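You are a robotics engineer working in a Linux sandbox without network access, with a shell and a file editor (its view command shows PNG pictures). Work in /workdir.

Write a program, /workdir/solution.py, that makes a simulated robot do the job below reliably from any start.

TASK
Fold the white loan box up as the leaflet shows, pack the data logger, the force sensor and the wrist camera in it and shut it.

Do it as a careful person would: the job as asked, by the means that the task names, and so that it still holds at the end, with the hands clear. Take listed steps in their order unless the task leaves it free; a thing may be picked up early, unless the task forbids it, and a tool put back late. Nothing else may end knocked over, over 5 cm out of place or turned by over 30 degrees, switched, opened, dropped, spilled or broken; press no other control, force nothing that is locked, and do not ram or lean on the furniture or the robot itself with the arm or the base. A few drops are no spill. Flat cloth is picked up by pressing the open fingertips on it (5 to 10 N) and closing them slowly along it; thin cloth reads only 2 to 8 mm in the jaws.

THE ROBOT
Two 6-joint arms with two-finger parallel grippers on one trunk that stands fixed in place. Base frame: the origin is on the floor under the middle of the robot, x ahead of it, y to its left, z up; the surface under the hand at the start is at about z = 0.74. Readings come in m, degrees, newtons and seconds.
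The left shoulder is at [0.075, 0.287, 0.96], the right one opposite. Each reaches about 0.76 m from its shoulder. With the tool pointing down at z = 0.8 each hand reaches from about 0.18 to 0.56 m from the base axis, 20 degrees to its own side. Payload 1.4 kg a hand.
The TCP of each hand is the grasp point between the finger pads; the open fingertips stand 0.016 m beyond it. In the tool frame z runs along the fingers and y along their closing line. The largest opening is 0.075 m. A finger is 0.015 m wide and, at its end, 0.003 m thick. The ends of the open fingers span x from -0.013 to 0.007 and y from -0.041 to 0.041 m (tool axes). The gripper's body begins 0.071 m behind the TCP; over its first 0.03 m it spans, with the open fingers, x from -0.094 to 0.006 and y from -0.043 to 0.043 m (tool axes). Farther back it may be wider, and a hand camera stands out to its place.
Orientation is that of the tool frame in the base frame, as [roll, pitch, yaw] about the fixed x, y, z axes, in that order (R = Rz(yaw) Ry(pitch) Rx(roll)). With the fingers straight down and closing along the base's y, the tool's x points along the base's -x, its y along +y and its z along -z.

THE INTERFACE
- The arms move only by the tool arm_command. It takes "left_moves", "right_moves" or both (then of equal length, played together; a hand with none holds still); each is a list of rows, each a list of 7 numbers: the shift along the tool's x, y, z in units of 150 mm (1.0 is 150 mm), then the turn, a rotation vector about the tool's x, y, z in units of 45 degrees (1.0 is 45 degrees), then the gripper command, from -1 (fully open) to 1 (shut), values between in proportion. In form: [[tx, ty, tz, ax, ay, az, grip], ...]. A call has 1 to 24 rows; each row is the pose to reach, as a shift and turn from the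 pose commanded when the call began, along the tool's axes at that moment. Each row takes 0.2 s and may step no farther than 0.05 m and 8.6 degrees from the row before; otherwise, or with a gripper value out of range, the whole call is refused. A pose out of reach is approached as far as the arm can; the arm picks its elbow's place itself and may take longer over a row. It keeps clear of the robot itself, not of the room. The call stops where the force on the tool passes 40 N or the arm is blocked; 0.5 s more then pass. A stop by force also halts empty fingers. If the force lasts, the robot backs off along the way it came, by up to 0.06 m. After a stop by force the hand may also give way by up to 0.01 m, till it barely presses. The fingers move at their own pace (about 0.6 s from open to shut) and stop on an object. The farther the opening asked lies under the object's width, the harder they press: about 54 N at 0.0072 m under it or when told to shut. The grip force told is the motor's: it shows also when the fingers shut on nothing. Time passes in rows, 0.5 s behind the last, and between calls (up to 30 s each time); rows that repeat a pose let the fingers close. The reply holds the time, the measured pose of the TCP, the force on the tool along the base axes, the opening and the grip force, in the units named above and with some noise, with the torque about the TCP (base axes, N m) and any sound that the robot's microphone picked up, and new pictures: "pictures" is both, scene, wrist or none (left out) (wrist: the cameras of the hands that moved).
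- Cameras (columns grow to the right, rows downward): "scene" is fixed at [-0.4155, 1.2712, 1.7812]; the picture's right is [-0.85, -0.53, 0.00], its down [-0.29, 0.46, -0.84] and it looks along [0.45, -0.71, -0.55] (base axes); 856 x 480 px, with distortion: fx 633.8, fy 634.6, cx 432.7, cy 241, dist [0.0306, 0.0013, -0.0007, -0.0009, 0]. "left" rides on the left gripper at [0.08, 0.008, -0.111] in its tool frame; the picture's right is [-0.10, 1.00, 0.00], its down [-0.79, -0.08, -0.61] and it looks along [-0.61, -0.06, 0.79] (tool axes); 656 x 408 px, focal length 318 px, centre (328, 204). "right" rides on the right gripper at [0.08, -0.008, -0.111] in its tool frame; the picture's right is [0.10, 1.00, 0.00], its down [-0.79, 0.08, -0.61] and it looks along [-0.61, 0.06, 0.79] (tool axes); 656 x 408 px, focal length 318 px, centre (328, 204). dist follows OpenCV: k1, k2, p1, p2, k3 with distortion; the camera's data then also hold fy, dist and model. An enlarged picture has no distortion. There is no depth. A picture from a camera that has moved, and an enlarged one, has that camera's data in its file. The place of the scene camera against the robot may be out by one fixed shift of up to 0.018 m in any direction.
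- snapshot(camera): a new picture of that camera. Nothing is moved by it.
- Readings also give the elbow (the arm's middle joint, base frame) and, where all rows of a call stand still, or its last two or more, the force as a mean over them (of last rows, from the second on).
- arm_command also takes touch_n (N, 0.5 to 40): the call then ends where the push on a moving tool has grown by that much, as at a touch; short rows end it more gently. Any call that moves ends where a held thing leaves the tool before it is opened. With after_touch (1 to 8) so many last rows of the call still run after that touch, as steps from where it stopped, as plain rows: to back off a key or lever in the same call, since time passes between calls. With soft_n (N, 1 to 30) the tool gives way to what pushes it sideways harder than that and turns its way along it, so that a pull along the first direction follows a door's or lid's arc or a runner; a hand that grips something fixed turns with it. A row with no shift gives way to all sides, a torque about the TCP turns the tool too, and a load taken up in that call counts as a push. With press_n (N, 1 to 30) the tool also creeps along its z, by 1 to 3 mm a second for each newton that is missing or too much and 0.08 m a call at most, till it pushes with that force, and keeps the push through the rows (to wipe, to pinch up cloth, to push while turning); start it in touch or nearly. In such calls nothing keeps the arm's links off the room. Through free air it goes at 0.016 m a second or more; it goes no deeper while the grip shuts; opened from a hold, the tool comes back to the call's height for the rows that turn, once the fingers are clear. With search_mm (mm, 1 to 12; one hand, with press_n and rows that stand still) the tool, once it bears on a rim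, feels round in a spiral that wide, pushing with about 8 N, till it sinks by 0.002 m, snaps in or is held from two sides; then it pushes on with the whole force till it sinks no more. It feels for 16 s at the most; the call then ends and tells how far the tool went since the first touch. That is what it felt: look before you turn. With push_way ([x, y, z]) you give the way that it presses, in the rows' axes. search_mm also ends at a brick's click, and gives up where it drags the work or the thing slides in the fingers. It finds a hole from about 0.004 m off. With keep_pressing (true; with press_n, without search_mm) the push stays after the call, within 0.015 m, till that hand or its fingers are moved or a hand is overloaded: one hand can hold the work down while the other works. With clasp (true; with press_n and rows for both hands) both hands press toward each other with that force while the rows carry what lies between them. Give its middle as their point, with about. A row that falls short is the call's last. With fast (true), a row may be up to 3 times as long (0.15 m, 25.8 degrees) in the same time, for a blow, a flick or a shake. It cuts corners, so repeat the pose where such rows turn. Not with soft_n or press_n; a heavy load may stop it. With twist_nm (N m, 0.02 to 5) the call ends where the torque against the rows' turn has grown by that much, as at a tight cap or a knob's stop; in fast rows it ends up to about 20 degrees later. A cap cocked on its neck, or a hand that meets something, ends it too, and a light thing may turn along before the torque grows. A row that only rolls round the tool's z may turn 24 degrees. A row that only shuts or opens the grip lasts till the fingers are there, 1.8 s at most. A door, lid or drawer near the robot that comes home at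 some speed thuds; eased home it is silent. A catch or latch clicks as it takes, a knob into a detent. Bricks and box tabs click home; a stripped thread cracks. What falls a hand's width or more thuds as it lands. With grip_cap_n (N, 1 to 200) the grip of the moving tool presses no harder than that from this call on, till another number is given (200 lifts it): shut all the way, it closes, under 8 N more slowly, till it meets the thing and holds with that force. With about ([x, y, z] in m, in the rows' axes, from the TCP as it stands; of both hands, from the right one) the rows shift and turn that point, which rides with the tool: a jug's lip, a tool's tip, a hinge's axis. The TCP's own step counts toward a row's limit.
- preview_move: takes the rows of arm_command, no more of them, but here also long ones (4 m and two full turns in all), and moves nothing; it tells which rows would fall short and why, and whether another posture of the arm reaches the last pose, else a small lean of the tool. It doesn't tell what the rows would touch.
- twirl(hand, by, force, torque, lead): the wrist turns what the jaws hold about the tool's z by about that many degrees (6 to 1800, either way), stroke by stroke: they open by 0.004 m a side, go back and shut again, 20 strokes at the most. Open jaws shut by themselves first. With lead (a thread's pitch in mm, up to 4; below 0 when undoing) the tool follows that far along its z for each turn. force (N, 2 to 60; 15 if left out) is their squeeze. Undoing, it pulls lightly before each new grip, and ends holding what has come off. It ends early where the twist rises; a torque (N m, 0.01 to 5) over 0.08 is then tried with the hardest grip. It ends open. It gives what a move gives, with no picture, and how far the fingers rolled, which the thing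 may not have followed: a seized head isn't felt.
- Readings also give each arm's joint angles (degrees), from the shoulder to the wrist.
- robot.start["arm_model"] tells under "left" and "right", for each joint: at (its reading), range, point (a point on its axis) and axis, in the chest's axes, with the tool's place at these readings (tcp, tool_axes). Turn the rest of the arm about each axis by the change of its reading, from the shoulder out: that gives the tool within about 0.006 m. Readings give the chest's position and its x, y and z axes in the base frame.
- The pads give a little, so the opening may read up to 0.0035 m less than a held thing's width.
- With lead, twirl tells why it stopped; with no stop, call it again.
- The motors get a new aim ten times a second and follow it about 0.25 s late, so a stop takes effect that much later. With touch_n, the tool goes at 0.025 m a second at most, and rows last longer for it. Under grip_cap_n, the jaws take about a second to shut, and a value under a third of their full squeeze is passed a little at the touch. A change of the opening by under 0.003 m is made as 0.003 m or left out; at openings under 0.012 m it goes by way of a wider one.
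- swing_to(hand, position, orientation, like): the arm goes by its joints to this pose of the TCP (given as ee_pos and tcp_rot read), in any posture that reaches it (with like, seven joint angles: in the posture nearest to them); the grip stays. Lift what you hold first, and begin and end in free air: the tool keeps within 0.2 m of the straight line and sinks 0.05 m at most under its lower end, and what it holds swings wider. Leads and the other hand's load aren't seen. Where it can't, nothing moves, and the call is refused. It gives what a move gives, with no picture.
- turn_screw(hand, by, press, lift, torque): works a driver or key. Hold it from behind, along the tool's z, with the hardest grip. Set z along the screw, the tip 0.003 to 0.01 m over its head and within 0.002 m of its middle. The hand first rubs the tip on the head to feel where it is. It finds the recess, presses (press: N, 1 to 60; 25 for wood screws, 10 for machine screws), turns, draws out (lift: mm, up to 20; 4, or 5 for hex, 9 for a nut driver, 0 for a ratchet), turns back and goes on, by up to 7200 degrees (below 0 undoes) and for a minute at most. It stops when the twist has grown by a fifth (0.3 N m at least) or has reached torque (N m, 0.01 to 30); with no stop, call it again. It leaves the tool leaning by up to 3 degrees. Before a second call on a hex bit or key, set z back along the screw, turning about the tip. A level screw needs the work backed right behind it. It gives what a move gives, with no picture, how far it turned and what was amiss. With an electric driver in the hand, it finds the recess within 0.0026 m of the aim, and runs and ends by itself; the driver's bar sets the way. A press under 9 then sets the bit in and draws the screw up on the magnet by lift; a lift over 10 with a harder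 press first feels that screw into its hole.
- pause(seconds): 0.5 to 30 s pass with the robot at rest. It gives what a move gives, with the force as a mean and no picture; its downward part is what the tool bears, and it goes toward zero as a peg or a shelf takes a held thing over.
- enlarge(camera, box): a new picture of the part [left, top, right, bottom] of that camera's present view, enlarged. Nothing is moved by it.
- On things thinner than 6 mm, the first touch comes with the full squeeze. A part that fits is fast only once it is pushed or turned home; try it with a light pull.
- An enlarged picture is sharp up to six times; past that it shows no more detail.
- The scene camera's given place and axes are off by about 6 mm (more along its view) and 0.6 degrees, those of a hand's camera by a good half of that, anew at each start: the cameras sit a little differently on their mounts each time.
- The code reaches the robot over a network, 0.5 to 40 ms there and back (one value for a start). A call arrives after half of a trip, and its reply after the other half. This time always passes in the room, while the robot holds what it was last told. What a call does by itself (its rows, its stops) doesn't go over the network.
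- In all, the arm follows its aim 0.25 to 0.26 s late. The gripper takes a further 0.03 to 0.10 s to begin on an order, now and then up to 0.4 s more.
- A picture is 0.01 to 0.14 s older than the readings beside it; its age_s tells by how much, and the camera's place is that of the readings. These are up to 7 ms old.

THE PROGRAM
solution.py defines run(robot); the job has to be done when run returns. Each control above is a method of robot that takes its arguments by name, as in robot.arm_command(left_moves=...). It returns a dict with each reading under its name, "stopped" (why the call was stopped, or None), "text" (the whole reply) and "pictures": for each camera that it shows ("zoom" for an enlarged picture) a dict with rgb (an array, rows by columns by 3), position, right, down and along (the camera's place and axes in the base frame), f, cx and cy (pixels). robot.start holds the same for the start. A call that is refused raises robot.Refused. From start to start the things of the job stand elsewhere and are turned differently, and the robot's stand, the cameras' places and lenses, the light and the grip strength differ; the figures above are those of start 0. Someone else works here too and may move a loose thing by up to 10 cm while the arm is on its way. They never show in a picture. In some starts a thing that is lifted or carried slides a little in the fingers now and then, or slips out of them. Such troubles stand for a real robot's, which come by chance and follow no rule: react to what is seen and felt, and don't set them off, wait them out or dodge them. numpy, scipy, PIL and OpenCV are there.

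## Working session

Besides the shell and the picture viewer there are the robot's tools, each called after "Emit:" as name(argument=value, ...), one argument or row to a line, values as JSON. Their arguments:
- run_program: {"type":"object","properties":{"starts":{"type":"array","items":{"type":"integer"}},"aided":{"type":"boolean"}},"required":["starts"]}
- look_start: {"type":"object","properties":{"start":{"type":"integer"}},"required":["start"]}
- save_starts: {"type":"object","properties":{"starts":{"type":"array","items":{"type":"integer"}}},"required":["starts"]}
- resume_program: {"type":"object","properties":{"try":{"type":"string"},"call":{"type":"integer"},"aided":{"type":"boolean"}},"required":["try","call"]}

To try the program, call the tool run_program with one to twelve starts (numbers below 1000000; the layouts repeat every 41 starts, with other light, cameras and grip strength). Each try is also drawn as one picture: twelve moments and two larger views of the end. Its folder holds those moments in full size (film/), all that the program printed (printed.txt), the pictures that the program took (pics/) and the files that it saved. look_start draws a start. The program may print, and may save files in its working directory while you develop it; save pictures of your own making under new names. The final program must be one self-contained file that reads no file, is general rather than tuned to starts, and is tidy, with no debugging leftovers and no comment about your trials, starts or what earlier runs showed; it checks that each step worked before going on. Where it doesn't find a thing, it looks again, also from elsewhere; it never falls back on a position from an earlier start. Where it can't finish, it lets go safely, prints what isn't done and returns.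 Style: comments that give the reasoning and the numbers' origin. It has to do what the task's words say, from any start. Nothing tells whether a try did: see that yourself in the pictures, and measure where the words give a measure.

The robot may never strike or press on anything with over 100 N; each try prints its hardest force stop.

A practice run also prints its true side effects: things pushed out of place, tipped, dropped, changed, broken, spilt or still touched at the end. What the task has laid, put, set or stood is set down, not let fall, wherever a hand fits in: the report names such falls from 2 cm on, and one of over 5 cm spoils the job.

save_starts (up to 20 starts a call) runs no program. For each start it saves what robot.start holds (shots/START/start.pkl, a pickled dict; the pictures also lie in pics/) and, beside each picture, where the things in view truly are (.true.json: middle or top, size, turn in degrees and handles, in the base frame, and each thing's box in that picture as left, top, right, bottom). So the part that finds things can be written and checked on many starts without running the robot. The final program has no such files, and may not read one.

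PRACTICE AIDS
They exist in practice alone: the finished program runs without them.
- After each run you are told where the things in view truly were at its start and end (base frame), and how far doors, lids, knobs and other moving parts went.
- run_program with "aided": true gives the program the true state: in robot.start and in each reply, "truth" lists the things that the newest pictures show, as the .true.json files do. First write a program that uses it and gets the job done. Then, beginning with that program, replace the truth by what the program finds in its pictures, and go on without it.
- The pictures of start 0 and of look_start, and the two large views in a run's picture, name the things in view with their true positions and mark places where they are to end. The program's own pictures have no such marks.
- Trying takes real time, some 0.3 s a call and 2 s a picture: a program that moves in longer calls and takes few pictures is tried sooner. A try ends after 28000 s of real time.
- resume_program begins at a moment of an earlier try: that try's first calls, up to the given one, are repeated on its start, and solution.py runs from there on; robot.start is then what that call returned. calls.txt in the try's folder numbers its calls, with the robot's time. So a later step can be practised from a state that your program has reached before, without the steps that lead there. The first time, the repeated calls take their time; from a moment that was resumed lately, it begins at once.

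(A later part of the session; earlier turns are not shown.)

Emit:
run_program(
  starts=[7,4,3,19,38],
  aided=true,
)

```text
start 7: the program ran to its end; ended at 1999 s after 1308 calls; force stops 0; side effects: none; picture: runs/066_start7/film.png
truly, at the start (base frame, m): white loan box middle [0.417, 0.23, 0.741], turned 22.0 degrees; data logger middle [0.548, -0.026, 0.75], turned -18.0 degrees; white loan box inside top [0.416, 0.231, 0.743], turned 22.0 degrees; force sensor middle [0.464, -0.225, 0.75], turned -74.0 degrees; wrist camera middle [0.409, -0.051, 0.75], turned 137.0 degrees; white loan box left side middle [0.314, 0.188, 0.741], turned to 0.0 degrees (shut 90.0, open 0.0); white loan box left back ear middle [0.274, 0.286, 0.741], turned to 0.0 degrees (shut 90.0, open 0.0); white loan box left front ear middle [0.355, 0.088, 0.741], turned to -0.0 degrees (shut 90.0, open 0.0); white loan box back wall middle [0.377, 0.328, 0.741], turned to -0.0 degrees (shut 90.0, open 0.0); white loan box front wall middle [0.457, 0.131, 0.741], turned to -0.0 degrees (shut 90.0, open 0.0); white loan box wall top middle [0.468, 0.105, 0.741], turned to -0.0 degrees (shut 90.0, open 0.0); white loan box inner wall middle [0.478, 0.08, 0.741], turned to -0.0 degrees (shut 90.0, open 0.0); white loan box right side middle [0.52, 0.272, 0.741], turned to -0.0 degrees (shut 90.0, open 0.0); white loan box left lid wing middle [0.244, 0.387, 0.741], turned to 0.0 degrees (shut 90.0, open 0.0); white loan box lid middle [0.339, 0.422, 0.741], turned to -0.0 degrees (shut 90.0, open 0.0); white loan box right back ear middle [0.48, 0.37, 0.741], turned to 0.0 degrees (shut 90.0, open 0.0)
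truly, at the end (base frame, m): white loan box middle [0.382, 0.016, 0.741], turned 0.0 degrees; data logger middle [0.345, 0.047, 0.753], turned 0.0 degrees; white loan box inside top [0.382, 0.017, 0.743], turned 0.0 degrees; force sensor middle [0.413, 0.009, 0.753], turned -79.0 degrees; wrist camera middle [0.341, -0.014, 0.753], turned 89.0 degrees; white loan box lid flap middle [0.382, 0.206, 0.922], turned to 59.6 degrees (shut 90.0, open 0.0); white loan box wall top middle [0.382, -0.063, 0.791], turned to 84.2 degrees (shut 90.0, open 0.0); white loan box left lid wing middle [0.299, 0.16, 0.853], turned to 86.3 degrees (shut 90.0, open 0.0); white loan box lid middle [0.382, 0.174, 0.84], turned to 12.9 degrees (shut 90.0, open 0.0); white loan box front wall middle [0.382, -0.066, 0.766], turned to 89.4 degrees (shut 90.0, open 0.0); white loan box inner wall middle [0.382, -0.059, 0.767], turned to 94.9 degrees (shut 90.0, open 0.0); white loan box right lid wing middle [0.465, 0.16, 0.853], turned to 86.4 degrees (shut 90.0, open 0.0); white loan box left side middle [0.295, 0.016, 0.766], turned to 89.0 degrees (shut 90.0, open 0.0); white loan box right side middle [0.469, 0.016, 0.766], turned to 89.8 degrees (shut 90.0, open 0.0); white loan box back wall middle [0.382, 0.115, 0.759], turned to 44.3 degrees (shut 90.0, open 0.0); white loan box left back ear middle [0.323, 0.096, 0.766], turned to 85.6 degrees (shut 90.0, open 0.0)
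truly, parts that move: white loan box left side turns from 90 (shut) to 0 (open) degrees: 0 at the start, -0.1 to 137.2 on the way, 89 at the end; white loan box left back ear turns from 90 (shut) to 0 (open) degrees: 0 at the start, -3.9 to 145 on the way, 85.6 at the end; white loan box left front ear turns from 90 (shut) to 0 (open) degrees: -0 at the start, -3.7 to 145 on the way, 89.6 at the end; white loan box back wall turns from 90 (shut) to 0 (open) degrees: -0 at the start, -4 to 90.5 on the way, 44.3 at the end; white loan box front wall turns from 90 (shut) to 0 (open) degrees: -0 at the start, -3.9 to 91.5 on the way, 89.4 at the end; white loan box wall top turns from 90 (shut) to 0 (open) degrees: -0 at the start, -0 to 97.8 on the way, 84.2 at the end; white loan box inner wall turns from 90 (shut) to 0 (open) degrees: -0 at the start, -0 to 110.6 on the way, 94.9 at the end; white loan box right side turns from 90 (shut) to 0 (open) degrees: -0 at the start, -0 to 140 on the way, 89.8 at the end
Could not roll the front wall: the box does not slide into place
Could not pack the instruments: only these are seen in their places: ['data logger', 'force sensor']
Could not pack the instruments: the wrist camera cannot be got at
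Could not pack the instruments: the wrist camera cannot be got at
Could not pack the instruments: the wrist camera cannot be got at
Could not pack the instruments: the wrist camera cannot be got at
Could not pack the instruments: the wrist camera cannot be got at
Could not pack the instruments: the wrist camera cannot be got at
Could not pack the instruments: the wrist camera cannot be got at
Not done: pack the instruments, shut the box

start 4: the program ran to its end; ended at 823 s after 441 calls; force stops 0; side effects: none; picture: runs/066_start4/film.png
truly, at the start (base frame, m): white loan box middle [0.369, 0.035, 0.741], turned 4.0 degrees; data logger middle [0.492, -0.329, 0.75], turned -32.0 degrees; white loan box inside top [0.369, 0.036, 0.743], turned 4.0 degrees; force sensor middle [0.393, -0.226, 0.75], turned -33.0 degrees; wrist camera middle [0.626, -0.217, 0.75], turned 170.0 degrees; white loan box back wall middle [0.362, 0.141, 0.741], turned to -0.0 degrees (shut 90.0, open 0.0); white loan box left side middle [0.258, 0.028, 0.741], turned to 0.0 degrees (shut 90.0, open 0.0); white loan box left back ear middle [0.252, 0.133, 0.741], turned to 0.0 degrees (shut 90.0, open 0.0); white loan box front wall middle [0.376, -0.071, 0.741], turned to -0.0 degrees (shut 90.0, open 0.0); white loan box right side middle [0.48, 0.042, 0.741], turned to 0.0 degrees (shut 90.0, open 0.0); white loan box left front ear middle [0.265, -0.079, 0.741], turned to -0.0 degrees (shut 90.0, open 0.0); white loan box right back ear middle [0.473, 0.147, 0.741], turned to 0.0 degrees (shut 90.0, open 0.0); white loan box lid middle [0.356, 0.242, 0.741], turned to 0.0 degrees (shut 90.0, open 0.0); white loan box wall top middle [0.377, -0.099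, 0.741], turned to -0.0 degrees (shut 90.0, open 0.0); white loan box left lid wing middle [0.255, 0.238, 0.741], turned to 0.0 degrees (shut 90.0, open 0.0); white loan box inner wall middle [0.379, -0.127, 0.741], turned to 0.0 degrees (shut 90.0, open 0.0)
truly, at the end (base frame, m): white loan box middle [0.365, 0.068, 0.742], turned 2.0 degrees; data logger middle [0.492, -0.329, 0.75], turned -32.0 degrees; white loan box inside top [0.365, 0.07, 0.743], turned 2.0 degrees; force sensor middle [0.299, -0.318, 0.75], turned -44.0 degrees; wrist camera middle [0.396, -0.315, 0.75], turned -180.0 degrees; white loan box right back ear middle [0.424, 0.153, 0.769], turned to 80.5 degrees (shut 90.0, open 0.0); white loan box right side middle [0.454, 0.072, 0.766], turned to 82.7 degrees (shut 90.0, open 0.0); white loan box inner wall middle [0.371, -0.073, 0.79], turned to 7.0 degrees (shut 90.0, open 0.0); white loan box back wall middle [0.361, 0.174, 0.742], turned to 0.0 degrees (shut 90.0, open 0.0); white loan box wall top middle [0.37, -0.059, 0.767], turned to 25.0 degrees (shut 90.0, open 0.0); white loan box front wall middle [0.369, -0.035, 0.753], turned to 27.6 degrees (shut 90.0, open 0.0); white loan box right front ear middle [0.429, -0.01, 0.77], turned to 85.1 degrees (shut 90.0, open 0.0); white loan box left back ear middle [0.298, 0.146, 0.77], turned to 84.5 degrees (shut 90.0, open 0.0); white loan box right lid wing middle [0.457, 0.282, 0.742], turned to 1.1 degrees (shut 90.0, open 0.0); white loan box left front ear middle [0.307, -0.015, 0.77], turned to 85.2 degrees (shut 90.0, open 0.0); white loan box lid middle [0.356, 0.275, 0.742], turned to -0.0 degrees (shut 90.0, open 0.0)
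truly, parts that move: white loan box back wall turns from 90 (shut) to 0 (open) degrees: -0 at the start, -4.8 to 11.4 on the way, 0 at the end; white loan box left side turns from 90 (shut) to 0 (open) degrees: 0 at the start, 0 to 139.1 on the way, 81.2 at the end; white loan box left back ear turns from 90 (shut) to 0 (open) degrees: 0 at the start, -6.8 to 144.7 on the way, 84.5 at the end; white loan box front wall turns from 90 (shut) to 0 (open) degrees: -0 at the start, -4.3 to 91.4 on the way, 27.6 at the end; white loan box right side turns from 90 (shut) to 0 (open) degrees: 0 at the start, 0 to 139.7 on the way, 82.7 at the end; white loan box left front ear turns from 90 (shut) to 0 (open) degrees: -0 at the start, -6.7 to 145.5 on the way, 85.2 at the end; white loan box right back ear turns from 90 (shut) to 0 (open) degrees: 0 at the start, -7.6 to 144.9 on the way, 80.5 at the end; white loan box lid turns from 90 (shut) to 0 (open) degrees: 0 at the start, -0.4 to 11.8 on the way, -0 at the end
Could not roll the front wall: the front wall is not in the jaws, which read 2.1 mm
Could not roll the front wall: the box is not seen in the shape that it should have
Not done: roll the front wall, fold the wings, fold the flap, stand the back wall up, pack the instruments, shut the box

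start 3: the program ran to its end; ended at 653 s after 360 calls; force stops 0; side effects: none; picture: runs/066_start3/film.png
truly, at the start (base frame, m): white loan box middle [0.526, 0.044, 0.741], turned 28.0 degrees; data logger middle [0.763, -0.241, 0.75], turned -121.0 degrees; white loan box inside top [0.525, 0.045, 0.743], turned 28.0 degrees; force sensor middle [0.64, -0.189, 0.75], turned -62.0 degrees; wrist camera middle [0.544, -0.261, 0.75], turned 53.0 degrees; white loan box left back ear middle [0.378, 0.085, 0.741], turned to 0.0 degrees (shut 90.0, open 0.0); white loan box left side middle [0.428, -0.009, 0.741], turned to 0.0 degrees (shut 90.0, open 0.0); white loan box left lid wing middle [0.338, 0.182, 0.741], turned to 0.0 degrees (shut 90.0, open 0.0); white loan box back wall middle [0.476, 0.137, 0.741], turned to -0.0 degrees (shut 90.0, open 0.0); white loan box left front ear middle [0.478, -0.103, 0.741], turned to -0.0 degrees (shut 90.0, open 0.0); white loan box lid middle [0.428, 0.227, 0.741], turned to 0.0 degrees (shut 90.0, open 0.0); white loan box lid flap middle [0.383, 0.312, 0.741], turned to 0.0 degrees (shut 90.0, open 0.0); white loan box front wall middle [0.576, -0.05, 0.741], turned to -0.0 degrees (shut 90.0, open 0.0); white loan box wall top middle [0.589, -0.075, 0.741], turned to -0.0 degrees (shut 90.0, open 0.0); white loan box right back ear middle [0.574, 0.189, 0.741], turned to 0.0 degrees (shut 90.0, open 0.0); white loan box right lid wing middle [0.516, 0.277, 0.741], turned to 0.0 degrees (shut 90.0, open 0.0)
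truly, at the end (base frame, m): white loan box middle [0.435, 0.043, 0.742], turned 0.0 degrees; data logger middle [0.408, -0.391, 0.75], turned -177.0 degrees; white loan box inside top [0.435, 0.045, 0.744], turned 0.0 degrees; force sensor middle [0.456, -0.311, 0.75], turned -71.0 degrees; wrist camera middle [0.368, -0.312, 0.75], turned 91.0 degrees; white loan box right back ear middle [0.525, 0.15, 0.766], turned to -1.1 degrees (shut 90.0, open 0.0); white loan box right side middle [0.525, 0.044, 0.766], turned to 82.2 degrees (shut 90.0, open 0.0); white loan box left front ear middle [0.324, -0.065, 0.742], turned to 0.4 degrees (shut 90.0, open 0.0); white loan box left side middle [0.323, 0.043, 0.742], turned to -4.1 degrees (shut 90.0, open 0.0); white loan box back wall middle [0.434, 0.15, 0.742], turned to -0.0 degrees (shut 90.0, open 0.0); white loan box front wall middle [0.435, -0.063, 0.743], turned to 1.0 degrees (shut 90.0, open 0.0); white loan box wall top middle [0.435, -0.091, 0.743], turned to 0.2 degrees (shut 90.0, open 0.0); white loan box right lid wing middle [0.534, 0.254, 0.742], turned to 1.3 degrees (shut 90.0, open 0.0); white loan box inner wall middle [0.435, -0.118, 0.744], turned to 0.0 degrees (shut 90.0, open 0.0); white loan box right front ear middle [0.526, -0.064, 0.766], turned to -1.3 degrees (shut 90.0, open 0.0); white loan box lid middle [0.434, 0.251, 0.742], turned to 0.0 degrees (shut 90.0, open 0.0)
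truly, parts that move: white loan box left back ear turns from 90 (shut) to 0 (open) degrees: 0 at the start, -0.2 to 0.1 on the way, 0.1 at the end; white loan box left side turns from 90 (shut) to 0 (open) degrees: 0 at the start, -18.9 to 6.5 on the way, -4.1 at the end; white loan box left lid wing turns from 90 (shut) to 0 (open) degrees: 0 at the start, 0 to 0.1 on the way, 0.1 at the end; white loan box back wall turns from 90 (shut) to 0 (open) degrees: -0 at the start, -2.5 to 11.5 on the way, -0 at the end; white loan box left front ear turns from 90 (shut) to 0 (open) degrees: -0 at the start, -6.5 to 6 on the way, 0.4 at the end; white loan box lid turns from 90 (shut) to 0 (open) degrees: 0 at the start, -1.3 to 0.1 on the way, 0 at the end; white loan box lid flap turns from 90 (shut) to 0 (open) degrees: 0 at the start, 0 to 0 on the way, 0 at the end; white loan box front wall turns from 90 (shut) to 0 (open) degrees: -0 at the start, -0.5 to 2.6 on the way, 1 at the end
Not done: fold the sides, fold the ears, roll the front wall, fold the wings, fold the flap, stand the back wall up, pack the instruments, shut the box

start 19: the program ran to its end; ended at 1531 s after 1008 calls; force stops 0; side effects: none; picture: runs/066_start19/film.png
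truly, at the start (base frame, m): white loan box middle [0.392, 0.133, 0.741], turned 162.0 degrees; data logger middle [0.295, -0.381, 0.75], turned 129.0 degrees; white loan box inside top [0.391, 0.131, 0.743], turned 162.0 degrees; force sensor middle [0.412, -0.36, 0.75], turned 136.0 degrees; wrist camera middle [0.245, -0.225, 0.75], turned 30.0 degrees; white loan box right back ear middle [0.253, 0.067, 0.741], turned to 0.0 degrees (shut 90.0, open 0.0); white loan box right lid wing middle [0.229, -0.035, 0.741], turned to 0.0 degrees (shut 90.0, open 0.0); white loan box lid flap middle [0.296, -0.156, 0.741], turned to 0.0 degrees (shut 90.0, open 0.0); white loan box back wall middle [0.358, 0.032, 0.741], turned to -0.0 degrees (shut 90.0, open 0.0); white loan box lid middle [0.326, -0.064, 0.741], turned to 0.0 degrees (shut 90.0, open 0.0); white loan box right side middle [0.286, 0.168, 0.741], turned to 0.0 degrees (shut 90.0, open 0.0); white loan box left lid wing middle [0.421, -0.099, 0.741], turned to 0.0 degrees (shut 90.0, open 0.0); white loan box left back ear middle [0.464, -0.003, 0.741], turned to 0.0 degrees (shut 90.0, open 0.0); white loan box left side middle [0.497, 0.098, 0.741], turned to 0.0 degrees (shut 90.0, open 0.0); white loan box right front ear middle [0.32, 0.27, 0.741], turned to -0.0 degrees (shut 90.0, open 0.0); white loan box front wall middle [0.425, 0.233, 0.741], turned to -0.0 degrees (shut 90.0, open 0.0)
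truly, at the end (base frame, m): white loan box middle [0.37, 0.077, 0.742], turned 7.0 degrees; data logger middle [0.295, -0.381, 0.75], turned 129.0 degrees; white loan box inside top [0.37, 0.079, 0.743], turned 7.0 degrees; wrist camera middle [0.505, -0.32, 0.75], turned 89.0 degrees; white loan box inner wall middle [0.389, -0.083, 0.742], turned to -0.0 degrees (shut 90.0, open 0.0); white loan box lid middle [0.346, 0.283, 0.741], turned to 0.0 degrees (shut 90.0, open 0.0); white loan box wall top middle [0.385, -0.056, 0.742], turned to 0.1 degrees (shut 90.0, open 0.0); white loan box front wall middle [0.382, -0.028, 0.742], turned to -0.0 degrees (shut 90.0, open 0.0); white loan box right lid wing middle [0.446, 0.298, 0.742], turned to 0.1 degrees (shut 90.0, open 0.0); white loan box lid flap middle [0.334, 0.379, 0.742], turned to 0.0 degrees (shut 90.0, open 0.0); white loan box back wall middle [0.357, 0.183, 0.742], turned to -0.0 degrees (shut 90.0, open 0.0); white loan box left lid wing middle [0.245, 0.275, 0.742], turned to 0.1 degrees (shut 90.0, open 0.0); white loan box left front ear middle [0.272, -0.042, 0.742], turned to 0.1 degrees (shut 90.0, open 0.0); white loan box right front ear middle [0.493, -0.016, 0.742], turned to 0.0 degrees (shut 90.0, open 0.0); white loan box right back ear middle [0.468, 0.195, 0.742], turned to 0.0 degrees (shut 90.0, open 0.0); white loan box left back ear middle [0.247, 0.169, 0.742], turned to 0.1 degrees (shut 90.0, open 0.0)
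truly, parts that move: white loan box right back ear turns from 90 (shut) to 0 (open) degrees: 0 at the start, 0 to 0.3 on the way, 0 at the end; white loan box right lid wing turns from 90 (shut) to 0 (open) degrees: 0 at the start, 0 to 0.1 on the way, 0.1 at the end; white loan box lid flap turns from 90 (shut) to 0 (open) degrees: 0 at the start, 0 to 0 on the way, 0 at the end; white loan box back wall turns from 90 (shut) to 0 (open) degrees: -0 at the start, -0 to -0 on the way, -0 at the end; white loan box lid turns from 90 (shut) to 0 (open) degrees: 0 at the start, 0 to 0 on the way, 0 at the end; white loan box right side turns from 90 (shut) to 0 (open) degrees: 0 at the start, 0 to 0 on the way, 0 at the end; white loan box left lid wing turns from 90 (shut) to 0 (open) degrees: 0 at the start, 0 to 0.1 on the way, 0.1 at the end; white loan box left back ear turns from 90 (shut) to 0 (open) degrees: 0 at the start, 0 to 0.1 on the way, 0.1 at the end
Could not lay the box straight: the box does not slide into place
Could not lay the box straight: the box does not slide into place
Could not fold the sides: the box does not slide into place
Could not fold the sides: the box does not slide into place
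Could not fold the sides: the box does not slide into place
Could not fold the sides: the box does not slide into place
Could not fold the sides: the box does not slide into place
Could not fold the sides: the box does not slide into place
Could not fold the sides: the box does not slide into place
Could not fold the sides: the box does not slide into place
Not done: fold the sides, fold the ears, roll the front wall, fold the wings, fold the flap, stand the back wall up, pack the instruments, shut the box

start 38: the program ran to its end; ended at 949 s after 634 calls; force stops 0; side effects: none; picture: runs/066_start38/film.png
truly, at the start (base frame, m): white loan box middle [0.295, 0.141, 0.741], turned 7.0 degrees; data logger middle [0.421, -0.122, 0.75], turned -44.0 degrees; white loan box inside top [0.295, 0.142, 0.743], turned 7.0 degrees; force sensor middle [0.406, -0.245, 0.75], turned 41.0 degrees; wrist camera middle [0.328, -0.134, 0.75], turned 58.0 degrees; white loan box front wall middle [0.308, 0.035, 0.741], turned to -0.0 degrees (shut 90.0, open 0.0); white loan box left side middle [0.185, 0.127, 0.741], turned to 0.0 degrees (shut 90.0, open 0.0); white loan box left front ear middle [0.198, 0.02, 0.741], turned to -0.0 degrees (shut 90.0, open 0.0); white loan box wall top middle [0.311, 0.008, 0.741], turned to -0.0 degrees (shut 90.0, open 0.0); white loan box inner wall middle [0.315, -0.02, 0.741], turned to 0.0 degrees (shut 90.0, open 0.0); white loan box back wall middle [0.282, 0.246, 0.741], turned to -0.0 degrees (shut 90.0, open 0.0); white loan box right side middle [0.405, 0.154, 0.741], turned to 0.0 degrees (shut 90.0, open 0.0); white loan box right front ear middle [0.418, 0.048, 0.741], turned to -0.0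 degrees (shut 90.0, open 0.0); white loan box right back ear middle [0.392, 0.259, 0.741], turned to 0.0 degrees (shut 90.0, open 0.0); white loan box lid middle [0.269, 0.346, 0.741], turned to 0.0 degrees (shut 90.0, open 0.0); leaflet middle [0.594, 0.185, 0.873], turned -87.0 degrees
truly, at the end (base frame, m): white loan box middle [0.331, 0.08, 0.742], turned -2.0 degrees; data logger middle [0.472, -0.329, 0.75], turned -1.0 degrees; white loan box inside top [0.331, 0.082, 0.743], turned -2.0 degrees; force sensor middle [0.372, -0.327, 0.75], turned 32.0 degrees; wrist camera middle [0.275, -0.325, 0.75], turned 0.0 degrees; white loan box right front ear middle [0.439, -0.03, 0.742], turned to 0.2 degrees (shut 90.0, open 0.0); white loan box left back ear middle [0.223, 0.189, 0.742], turned to 0.0 degrees (shut 90.0, open 0.0); white loan box left lid wing middle [0.236, 0.294, 0.742], turned to 0.1 degrees (shut 90.0, open 0.0); white loan box back wall middle [0.334, 0.187, 0.742], turned to -0.0 degrees (shut 90.0, open 0.0); white loan box left side middle [0.22, 0.084, 0.742], turned to 0.0 degrees (shut 90.0, open 0.0); white loan box wall top middle [0.328, -0.054, 0.742], turned to 0.1 degrees (shut 90.0, open 0.0); white loan box front wall middle [0.328, -0.026, 0.742], turned to 0.0 degrees (shut 90.0, open 0.0); white loan box inner wall middle [0.327, -0.081, 0.742], turned to -0.0 degrees (shut 90.0, open 0.0); white loan box right side middle [0.442, 0.077, 0.742], turned to -0.0 degrees (shut 90.0, open 0.0); white loan box lid middle [0.337, 0.288, 0.741], turned to 0.0 degrees (shut 90.0, open 0.0); white loan box right back ear middle [0.445, 0.183, 0.742], turned to 0.0 degrees (shut 90.0, open 0.0)
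truly, parts that move: white loan box front wall turns from 90 (shut) to 0 (open) degrees: -0 at the start, -0 to -0 on the way, 0 at the end; white loan box left side turns from 90 (shut) to 0 (open) degrees: 0 at the start, 0 to 0 on the way, 0 at the end; white loan box left front ear turns from 90 (shut) to 0 (open) degrees: -0 at the start, -0 to -0 on the way, 0 at the end; white loan box wall top turns from 90 (shut) to 0 (open) degrees: -0 at the start, -0 to 0.1 on the way, 0.1 at the end; white loan box inner wall turns from 90 (shut) to 0 (open) degrees: 0 at the start, 0 to 0 on the way, -0 at the end; white loan box back wall turns from 90 (shut) to 0 (open) degrees: -0 at the start, -0 to -0 on the way, -0 at the end; white loan box right side turns from 90 (shut) to 0 (open) degrees: 0 at the start, -0.1 to 0 on the way, -0 at the end; white loan box right front ear turns from 90 (shut) to 0 (open) degrees: -0 at the start, -0 to 0.2 on the way, 0.2 at the end
Could not fold the sides: a move fell short
Could not fold the sides: a move fell short
Could not fold the sides: a move fell short
Could not fold the sides: a move fell short
Could not fold the sides: a move fell short
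Could not fold the sides: a move fell short
Could not fold the sides: a move fell short
Could not fold the sides: a move fell short
Not done: fold the sides, fold the ears, roll the front wall, fold the wings, fold the flap, stand the back wall up, pack the instruments, shut the box
```

```bash
cd /workdir; wc -l src/*.py; ls runs | tail -20
```

```text
   72 src/a_head.py
  208 src/b_arm.py
  108 src/c_rig.py
   69 src/d_model.py
  165 src/e_view.py
   97 src/f_find.py
  194 src/g_bench.py
  139 src/h_items.py
  508 src/i_fold.py
 1560 total
061_start19
061_start2
061_start3
061_start38
062_start23
062_start7
063_start23
063_start4
063_start7
064_start23
064_start4
064_start7
065_start23
065_start4
065_start7
066_start19
066_start3
066_start38
066_start4
066_start7
```

```bash
cd /workdir; cat src/a_head.py src/b_arm.py src/c_rig.py
```

```text
"""Fold the loan box, pack the three instruments and shut it.

Lengths are in mm, angles in degrees (joints in radians) and forces in N.
"World" is the robot's base frame with z counted from the table top.
"""
import re
from functools import partial

import cv2
import numpy as np
from scipy.spatial.transform import Rotation

TABLE = np.array([0.0, 0.0, 740.0])  # the table top in the base frame, from the task
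X, Y, Z = np.eye(3)


class Trouble(Exception):
    """A step did not work as planned."""


def vec(*values):
    return np.array(values, float)


def cs(degrees):
    return np.cos(np.radians(degrees)), np.sin(np.radians(degrees))


def norm(v):
    return float(np.linalg.norm(v))


def wrap(degrees, period=360.0):
    return (degrees + period / 2) % period - period / 2


def expm(rotvec):
    return cv2.Rodrigues(np.array(rotvec, float))[0]


def logm(R):
    return Rotation.from_matrix(R).as_rotvec()


def turn(axis, degrees):
    return expm(np.radians(degrees) * axis)


def stance(azimuth, lean_x=0.0, lean_y=0.0):
    """Fingers down, camera side toward `azimuth`, the hand's body leaning along x and y."""
    return expm(np.radians([-lean_y, lean_x, 0])) @ turn(Z, azimuth) @ np.diag([1.0, -1, -1])


class Frame:
    """An origin and axes in the world."""

    def __init__(self, origin, R):
        self.origin, self.R, self.yaw = origin, R, np.degrees(np.arctan2(R[1, 0], R[0, 0]))

    def world(self, p):
        return np.asarray(p, float) @ self.R.T + self.origin

    def local(self, p):
        return (np.asarray(p, float) - self.origin) @ self.R


def spot(x, y, yaw=0.0):
    """A frame that lies on the table."""
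    return Frame(vec(x, y, 0), turn(Z, yaw))


WORLD = spot(0, 0)


# ---------------------------------------------------------------- arms

# Link sizes and joint ranges as robot.start["arm_model"] gives them.
SHOULDER_OUT, UPPER_ARM, FOREARM, ELBOW_RISE, WRIST_LINK = 20.0, 264.0, 245.0, 60.0, 74.0
TIP = vec(44, 0, 182.2)  # the fingertips from the wrist's centre, in tool axes
TIP_PAST_TCP = 16.0
RANGE = np.radians([[-148, -88, 2, -88, 2, -118], [173, 118, 164, 88, 178, 118]])
OPEN = 75.0
# The camera's and the open gripper's outer corners, from the tip. The trunk's shelf fills x and z below SHELF.
HAND_CORNERS = np.array([(x, side * y, z) for x, y, z in ((102, 20, -138), (6, 63, -90), (-94, 63, -90))
                         for side in (-1, 1)])
SHELF = 153.0
# The joints are springs: N mm per radian, from how far they yield to a measured force.
STIFFNESS = vec(80, 80, 80, 10, 10, 10) * 1000
# Friction stops a joint short of its aim, by this many degrees plus, at shoulder and elbow,
# a share per mm that the wrist overhangs them. Each start refines it (Arm.learn_friction).
FRICTION = vec(0.31, 0.15, 0.25, 0.7, 0.7, 0.6)
FRICTION_PER_MM = vec(0, 0.0029, 0.0021, 0, 0, 0)


class Arm:
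    """Kinematics, calibration and queued rows of one arm.

    Poses are those of the point between the fingertips. The left arm is the right one's mirror image.
    """

    def __init__(self, name, shoulder):
        self.name, self.shoulder = name, shoulder
        self.side = 1 if name == "left" else -1
        self.mirror = np.diag([1.0, -self.side, 1])
        self.frame = WORLD  # the frame in which moves are given
        self.friction_scale = np.ones(6)
        self.gap, self.rows = OPEN, []
        self.lost = True  # the motors' aim is unknown at first, and after a stop
        self.calibrate(np.zeros(18))

    def calibrate(self, errors):
        """Joint offsets (6), then shift and tilt of the arm's foot (6) and of its camera (6)."""
        self.errors, self.tilt = errors, expm(errors[9:12])

    def chain(self, q):
        """Nominal tip place and tool axes, and a point on and the direction of each joint's axis."""
        swing = expm(q[0] * Z)
        fore = swing @ expm((q[1] + q[2] - np.pi / 2) * Y)
        pitch = fore @ expm(q[3] * Y)
        hand = pitch @ expm((np.pi / 2 - q[4]) * Z)
        R = hand @ expm(q[5] * X) @ [[0, 0, 1], [0, 1, 0], [-1, 0, 0]]
        points = np.cumsum([0 * X, SHOULDER_OUT * swing[:, 0],
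                            UPPER_ARM * swing @ [np.sin(q[1]), 0, np.cos(q[1])],
                            fore @ [FOREARM, 0, ELBOW_RISE], WRIST_LINK * pitch[:, 0], 0 * X], 0)
        axes = np.array([Z, swing[:, 1], swing[:, 1], swing[:, 1], -pitch[:, 2], hand[:, 0]])
        points, R = points @ self.mirror + self.shoulder, self.mirror @ R @ self.mirror
        return points[5] + R @ TIP, R, points, -self.side * axes @ self.mirror

    def solve(self, p, R):
        """Nominal joint angles for a tip pose, and by how many mm the arm could stretch further."""
        wrist = self.mirror @ (p - R @ TIP - self.shoulder)
        q0 = np.arctan2(wrist[1], wrist[0])
        tool = expm(-q0 * Z) @ self.mirror @ R @ self.mirror
        q4, pitch = np.arccos(np.clip(tool[1, 2], -1, 1)), np.arctan2(-tool[2, 2], tool[0, 2])
        out = np.hypot(*wrist[:2]) - SHOULDER_OUT - WRIST_LINK * np.cos(pitch)
        up = wrist[2] + WRIST_LINK * np.sin(pitch)
        span, fore = np.hypot(out, up), np.hypot(FOREARM, ELBOW_RISE)
        q1 = np.arctan2(out, up) - np.arccos(
            np.clip((UPPER_ARM ** 2 + span ** 2 - fore ** 2) / (2 * UPPER_ARM * span), -1, 1))
        slope = np.arctan2(UPPER_ARM * np.cos(q1) - up, out - UPPER_ARM * np.sin(q1))
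        slope += np.arctan2(ELBOW_RISE, FOREARM)
        x = expm((q4 - np.pi / 2) * Z) @ expm(-pitch * Y) @ tool[:, 0]
        q = vec(q0, q1, slope - q1 + np.pi / 2, pitch - slope, q4, np.arctan2(x[1], -x[2]))
        return q, UPPER_ARM + fore - span

    def pose(self, q):
        """Where the tip truly is when the joints read q."""
        p, R = self.chain(q + self.errors[:6])[:2]
        return self.shoulder + self.tilt @ (p - self.shoulder) + self.errors[6:9], self.tilt @ R

    def joints(self, p, R):
        """The readings that truly put the tip at a world pose, and the room left, in degrees or mm."""
        p = self.shoulder + self.tilt.T @ (p - self.errors[6:9] - self.shoulder)
        q, stretch = self.solve(p, self.tilt.T @ R)
        q = q - self.errors[:6]
        return q, min(stretch, np.degrees(np.minimum(q - RANGE[0], RANGE[1] - q)).min())

    def read(self, reply):
        """Take the joint angles from the pose readings, which are finer than those of the joints."""
        R = Rotation.from_euler("xyz", reply[self.name + "_tcp_rot"], degrees=True).as_matrix()
        p = 1000 * np.array(reply[self.name + "_ee_pos"]) - TABLE + TIP_PAST_TCP * R[:, 2]
        self.measured = self.solve(p, R)[0]
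        self.opening = 1000 * reply[self.name + "_opening"]
        self.force = np.array(reply[self.name + "_contact_force"])

    def tip(self):
        """The measured tip, in the arm's present frame."""
        return self.frame.local(self.pose(self.measured)[0])

    def goal(self):
        """The pose that the queued rows lead to, in the arm's present frame."""
        p, R = self.pose(self.q)
        return self.frame.local(p), self.frame.R.T @ R

    def reaches(self, p, R, inward=60):
        """Whether a pose leaves the joints room, and keeps the arm off the trunk and the hand off its shelf."""
        hand = Frame(self.frame.world(p), self.frame.R @ R)
        q, room = self.joints(hand.origin, hand.R)
        x, _, z = hand.world(HAND_CORNERS).T
        return room > 5 and q[0] < np.radians(inward) and np.all(np.maximum(x, z) > SHELF + 15)

    def leaning(self, p, R):
        """R, leant toward the shoulder as far as it takes to reach p."""
        axis = np.cross(Z, self.frame.local(self.shoulder) - p)
        stances = [turn(axis / norm(axis), lean) @ R for lean in range(0, 61, 3)]
        return next((leant for leant in stances if self.reaches(p, leant, 70)), R)

    def restart(self, aim):
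        """Drop what is queued and plan on from the motors' present aim."""
        self.q = self.aim = self.sent = aim
        self.slack, self.push, self.rows = np.zeros(6), np.zeros(3), []

    def accept(self):
        """Plan on from where the tip has got to, such as a surface that it has met."""
        self.q, self.slack = self.measured, np.zeros(6)

    def friction(self, q):
        points = self.chain(q)[2]
        overhang = np.linalg.norm((points[5] - points)[:, :2], axis=1)
        return np.radians(FRICTION + FRICTION_PER_MM * overhang) * self.friction_scale

    def learn_friction(self):
        """After a free move, joints that were dragged to the end show how far they trail."""
        expected = self.friction(self.q)
        ratio = (self.sent - self.measured) * np.sign(self.slack) / expected
        dragged = np.abs(self.slack) > 0.99 * expected
        self.friction_scale[dragged] *= np.clip(ratio[dragged], 0.5, 2) ** 0.25

    def queue(self, q, gap, push):
        """Aim past q by what friction holds back and by what makes the tip push as asked."""
        _, _, points, axes = chain = self.chain(q)
        limit = self.friction(q)
        # The lead swings over eight times as fast as the joint turns back, so it stalls little.
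        self.slack = np.clip(self.slack + 8 * (q - self.q), -limit, limit)
        aim = np.clip(q + self.slack + np.cross(axes, chain[0] - points) @ push / STIFFNESS, *RANGE)
        self.rows += self.bridge(self.aim, aim, gap, q)
        self.q, self.aim, self.gap, self.push = q, aim, gap, push

    def bridge(self, start, aim, *rest):
        """Rows from one aim to the next, each within arm_command's 50 mm and 8.6 degrees."""
        (p0, R0), (p1, R1) = self.chain(start)[:2], self.chain(aim)[:2]
        count = int(max(norm(p1 - p0) / 45, np.degrees(norm(logm(R1 @ R0.T))) / 8.2)) + 1
        return [(start + (aim - start) * (i + 1) / count, *rest) for i in range(count)]

    def resume(self, rows):
        """A stop has put the motors' aim to about where the arm is: go on from there with these rows."""
        self.sent, rows = self.measured, rows or [(self.aim, self.gap, self.q)]
        self.rows = self.bridge(self.sent, *rows[0]) + rows[1:]

    def to(self, p=None, R=None, gap=None, push=None, step=12.0, swing=False):
        """Queue a move of `step` mm a row: straight, or joint by joint. What is left out stays."""
        (p0, R0), q0, gap0, push0 = self.pose(self.q), self.q, self.gap, self.push
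        p = p0 if p is None else self.frame.world(p)
        R = R0 if R is None else self.frame.R @ R
        gap = gap0 if gap is None else gap
        push = push0 if push is None else self.frame.R @ push
        spin = logm(R @ R0.T)
        count = int(max(norm(p - p0) / step, np.degrees(norm(spin)) / 7, norm(push - push0) / 4)) + 1
        for t in np.arange(1, count + 1) / count:
            q, room = self.joints(p, R) if swing else self.joints(p0 + (p - p0) * t, expm(spin * t) @ R0)
            if room < -5:
                raise Trouble(f"the {self.name} hand cannot reach {p.round()}")
            if swing:  # the tip would dip on the way when the hand swings through upright
                between, axes = self.pose(q0 + (q - q0) * t)
                q = self.joints(between + max(p0[2] + (p[2] - p0[2]) * t - between[2], 0) * Z, axes)[0]
            self.queue(q, gap0 + (gap - gap0) * t, push0 + (push - push0) * t)

    def rise(self, height):
        """Queue: stop pushing, then go straight up to at least this height."""
        self.to(push=0 * Z)
        self.to(np.maximum(self.goal()[0], (-np.inf, -np.inf, height)), step=20)

    def hover(self, p, R, gap, height):
        """Queue a way over everything lower than `height`, to above p."""
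        self.rise(height)
        self.to((p[0], p[1], height), R, gap, step=35, swing=True)

    def roll(self, hinge, axis, angle, push=None):
        """Queue a turn of the whole hand about an axis through `hinge`; returns how far the joints let it go."""
        (p, R), done = self.goal(), 0.0
        for part in np.linspace(0, angle, int(abs(angle) / 4) + 2)[1:]:
            place, axes = hinge + turn(axis, part) @ (p - hinge), turn(axis, part) @ R
            if self.joints(self.frame.world(place), self.frame.R @ axes)[1] < 1.2:
                break
            self.to(place, axes, push=push, step=20)
            done = part
        return done

    def take_rows(self, count):
        """The next rows as arm_command wants them; an arm that has run out holds still."""
        rows = self.rows[:count]
        rows, self.rows = rows + rows[-1:] * (count - len(rows)), self.rows[count:]
        p0, R0 = self.chain(self.sent)[:2]
        moves = []
        for self.sent, gap, _ in rows:
            p, R = self.chain(self.sent)[:2]
            shift = R0.T @ (p - p0 - TIP_PAST_TCP * (R[:, 2] - R0[:, 2]))
            moves.append(np.r_[shift / 150, np.degrees(logm(R0.T @ R)) / 45,
                               np.clip(1 - 2 * gap / OPEN, -1, 1)].tolist())
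        return moves


class Rig:
    """Both arms, and the calls that move them."""

    def __init__(self, robot):
        self.robot, self.clicks = robot, 0
        self.left, self.right = self.arms = [Arm(name, self.shoulder(name)) for name in ("left", "right")]
        self.note(robot.start)

    def shoulder(self, name):
        points = self.robot.start["arm_model"][name]["point"]
        return 1000 * (vec(*points[0][:2], points[1][2]) + self.robot.start["chest position"]) - TABLE

    def note(self, reply):
        for arm in self.arms:
            arm.read(reply)
        self.reply = reply
        self.clicks += str(reply.get("heard")).count("click")

    def other(self, arm):
        return self.right if arm is self.left else self.left

    def regain(self, arm):
        """Make the motors' aim known, by naming one a little above the present pose."""
        position = np.array(self.reply[arm.name + "_ee_pos"]) + 0.008 * Z
        orientation = list(self.reply[arm.name + "_tcp_rot"])
        p, R = arm.chain(arm.measured)[:2]
        try:
            self.note(self.robot.swing_to(hand=arm.name, position=position.tolist(), orientation=orientation))
            arm.lost = bool(self.reply["stopped"])
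        except self.robot.Refused:
            arm.lost = True
        arm.restart(arm.measured if arm.lost else arm.solve(p + 8 * Z, R)[0])

    def play(self, **options):
        """Run what both arms have queued, side by side."""
        while any(arm.rows for arm in self.arms):
            moving = [arm for arm in self.arms if arm.rows]
            count = min(24, max(len(arm.rows) for arm in moving))
            queued = {arm: arm.rows for arm in self.arms}
            moves = {arm.name + "_moves": arm.take_rows(count) for arm in moving}
            try:
                self.note(self.robot.arm_command(**moves, **options))
                amiss = self.reply["stopped"] or "out of reach" in self.reply["text"] and "a move fell short"
            except self.robot.Refused as refusal:
                amiss = f"a move was refused ({refusal})"
            if amiss:
                self.left.lost = self.right.lost = True
                # Card that slides through half-open jaws counts as a slip, too. That is no reason to stop.
                slip = re.search(r"row (\d+) \((left|right) hand\): the held thing left", amiss)
                if not slip or getattr(self, slip[2]).gap == 0:
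                    raise Trouble(amiss)
                for arm, rows in queued.items():
                    arm.resume(rows[int(slip[1]):])

    def wait(self, seconds):
        self.play()
        self.note(self.robot.pause(seconds=seconds))

    def press(self, arm, p, R, force):
        """Queue holding something down with the shut fingertips; they land at 20 mm a second."""
        p = vec(*p)
        R = arm.leaning(p + 50 * Z, R)
        arm.hover(p, R, 0, max(p[2] + 30, 65))
        arm.to(p + 12 * Z, step=20)
        arm.to(p - Z, step=4)
        arm.to(push=-force * Z)

    def grip(self, arm, what, p=None, width=(0.8, 4.5), **options):
        """Shut the jaws, on the way to p, and check what they hold. One layer of card reads 2 mm."""
        self.play()
        arm.to(p, gap=0)
        self.play(**options)
        opening = np.inf
        while arm.opening < opening - 0.5:  # the gripper can start late
            opening = arm.opening
            self.wait(0.5)
        arm.accept()
        if not width[0] < arm.opening < width[1]:
            raise Trouble(f"the {what} is not in the jaws, which read {arm.opening:.1f} mm")

    def release(self, arm, gap, height):
        """Stop pushing first: a loaded tip that is let go snaps onto the table. The way up is left queued."""
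        if norm(arm.push):
            arm.to(push=0 * Z)
        self.play()
        arm.to(gap=gap)
        self.play(grip_cap_n=200)
        arm.rise(height)

    def brace(self, arm):
        """Queue the holding hand to push against what `arm` does to the work; the table's friction helps."""
        holder = self.other(arm)
        holder.to(push=holder.frame.R.T @ vec(*-0.7 * arm.push[:2], holder.push[2]))

    def insist(self, arm, way, limit):
        """Push harder along `way`, up to `limit`, till the tip lags its plan by under 4 mm."""
        for _ in range(3):
            self.play()
            lag, push = (arm.goal()[0] - arm.tip()) @ way, arm.frame.R.T @ arm.push
            if lag < 4 or push @ way > limit - 0.1:
                break
            p, _, points, axes = arm.chain(arm.q)
            give = np.sum((np.cross(axes, p - points) @ arm.frame.R @ way) ** 2 / STIFFNESS)
            arm.to(push=push + way * min(lag / give, limit - push @ way))
            self.brace(arm)
        self.play()
```

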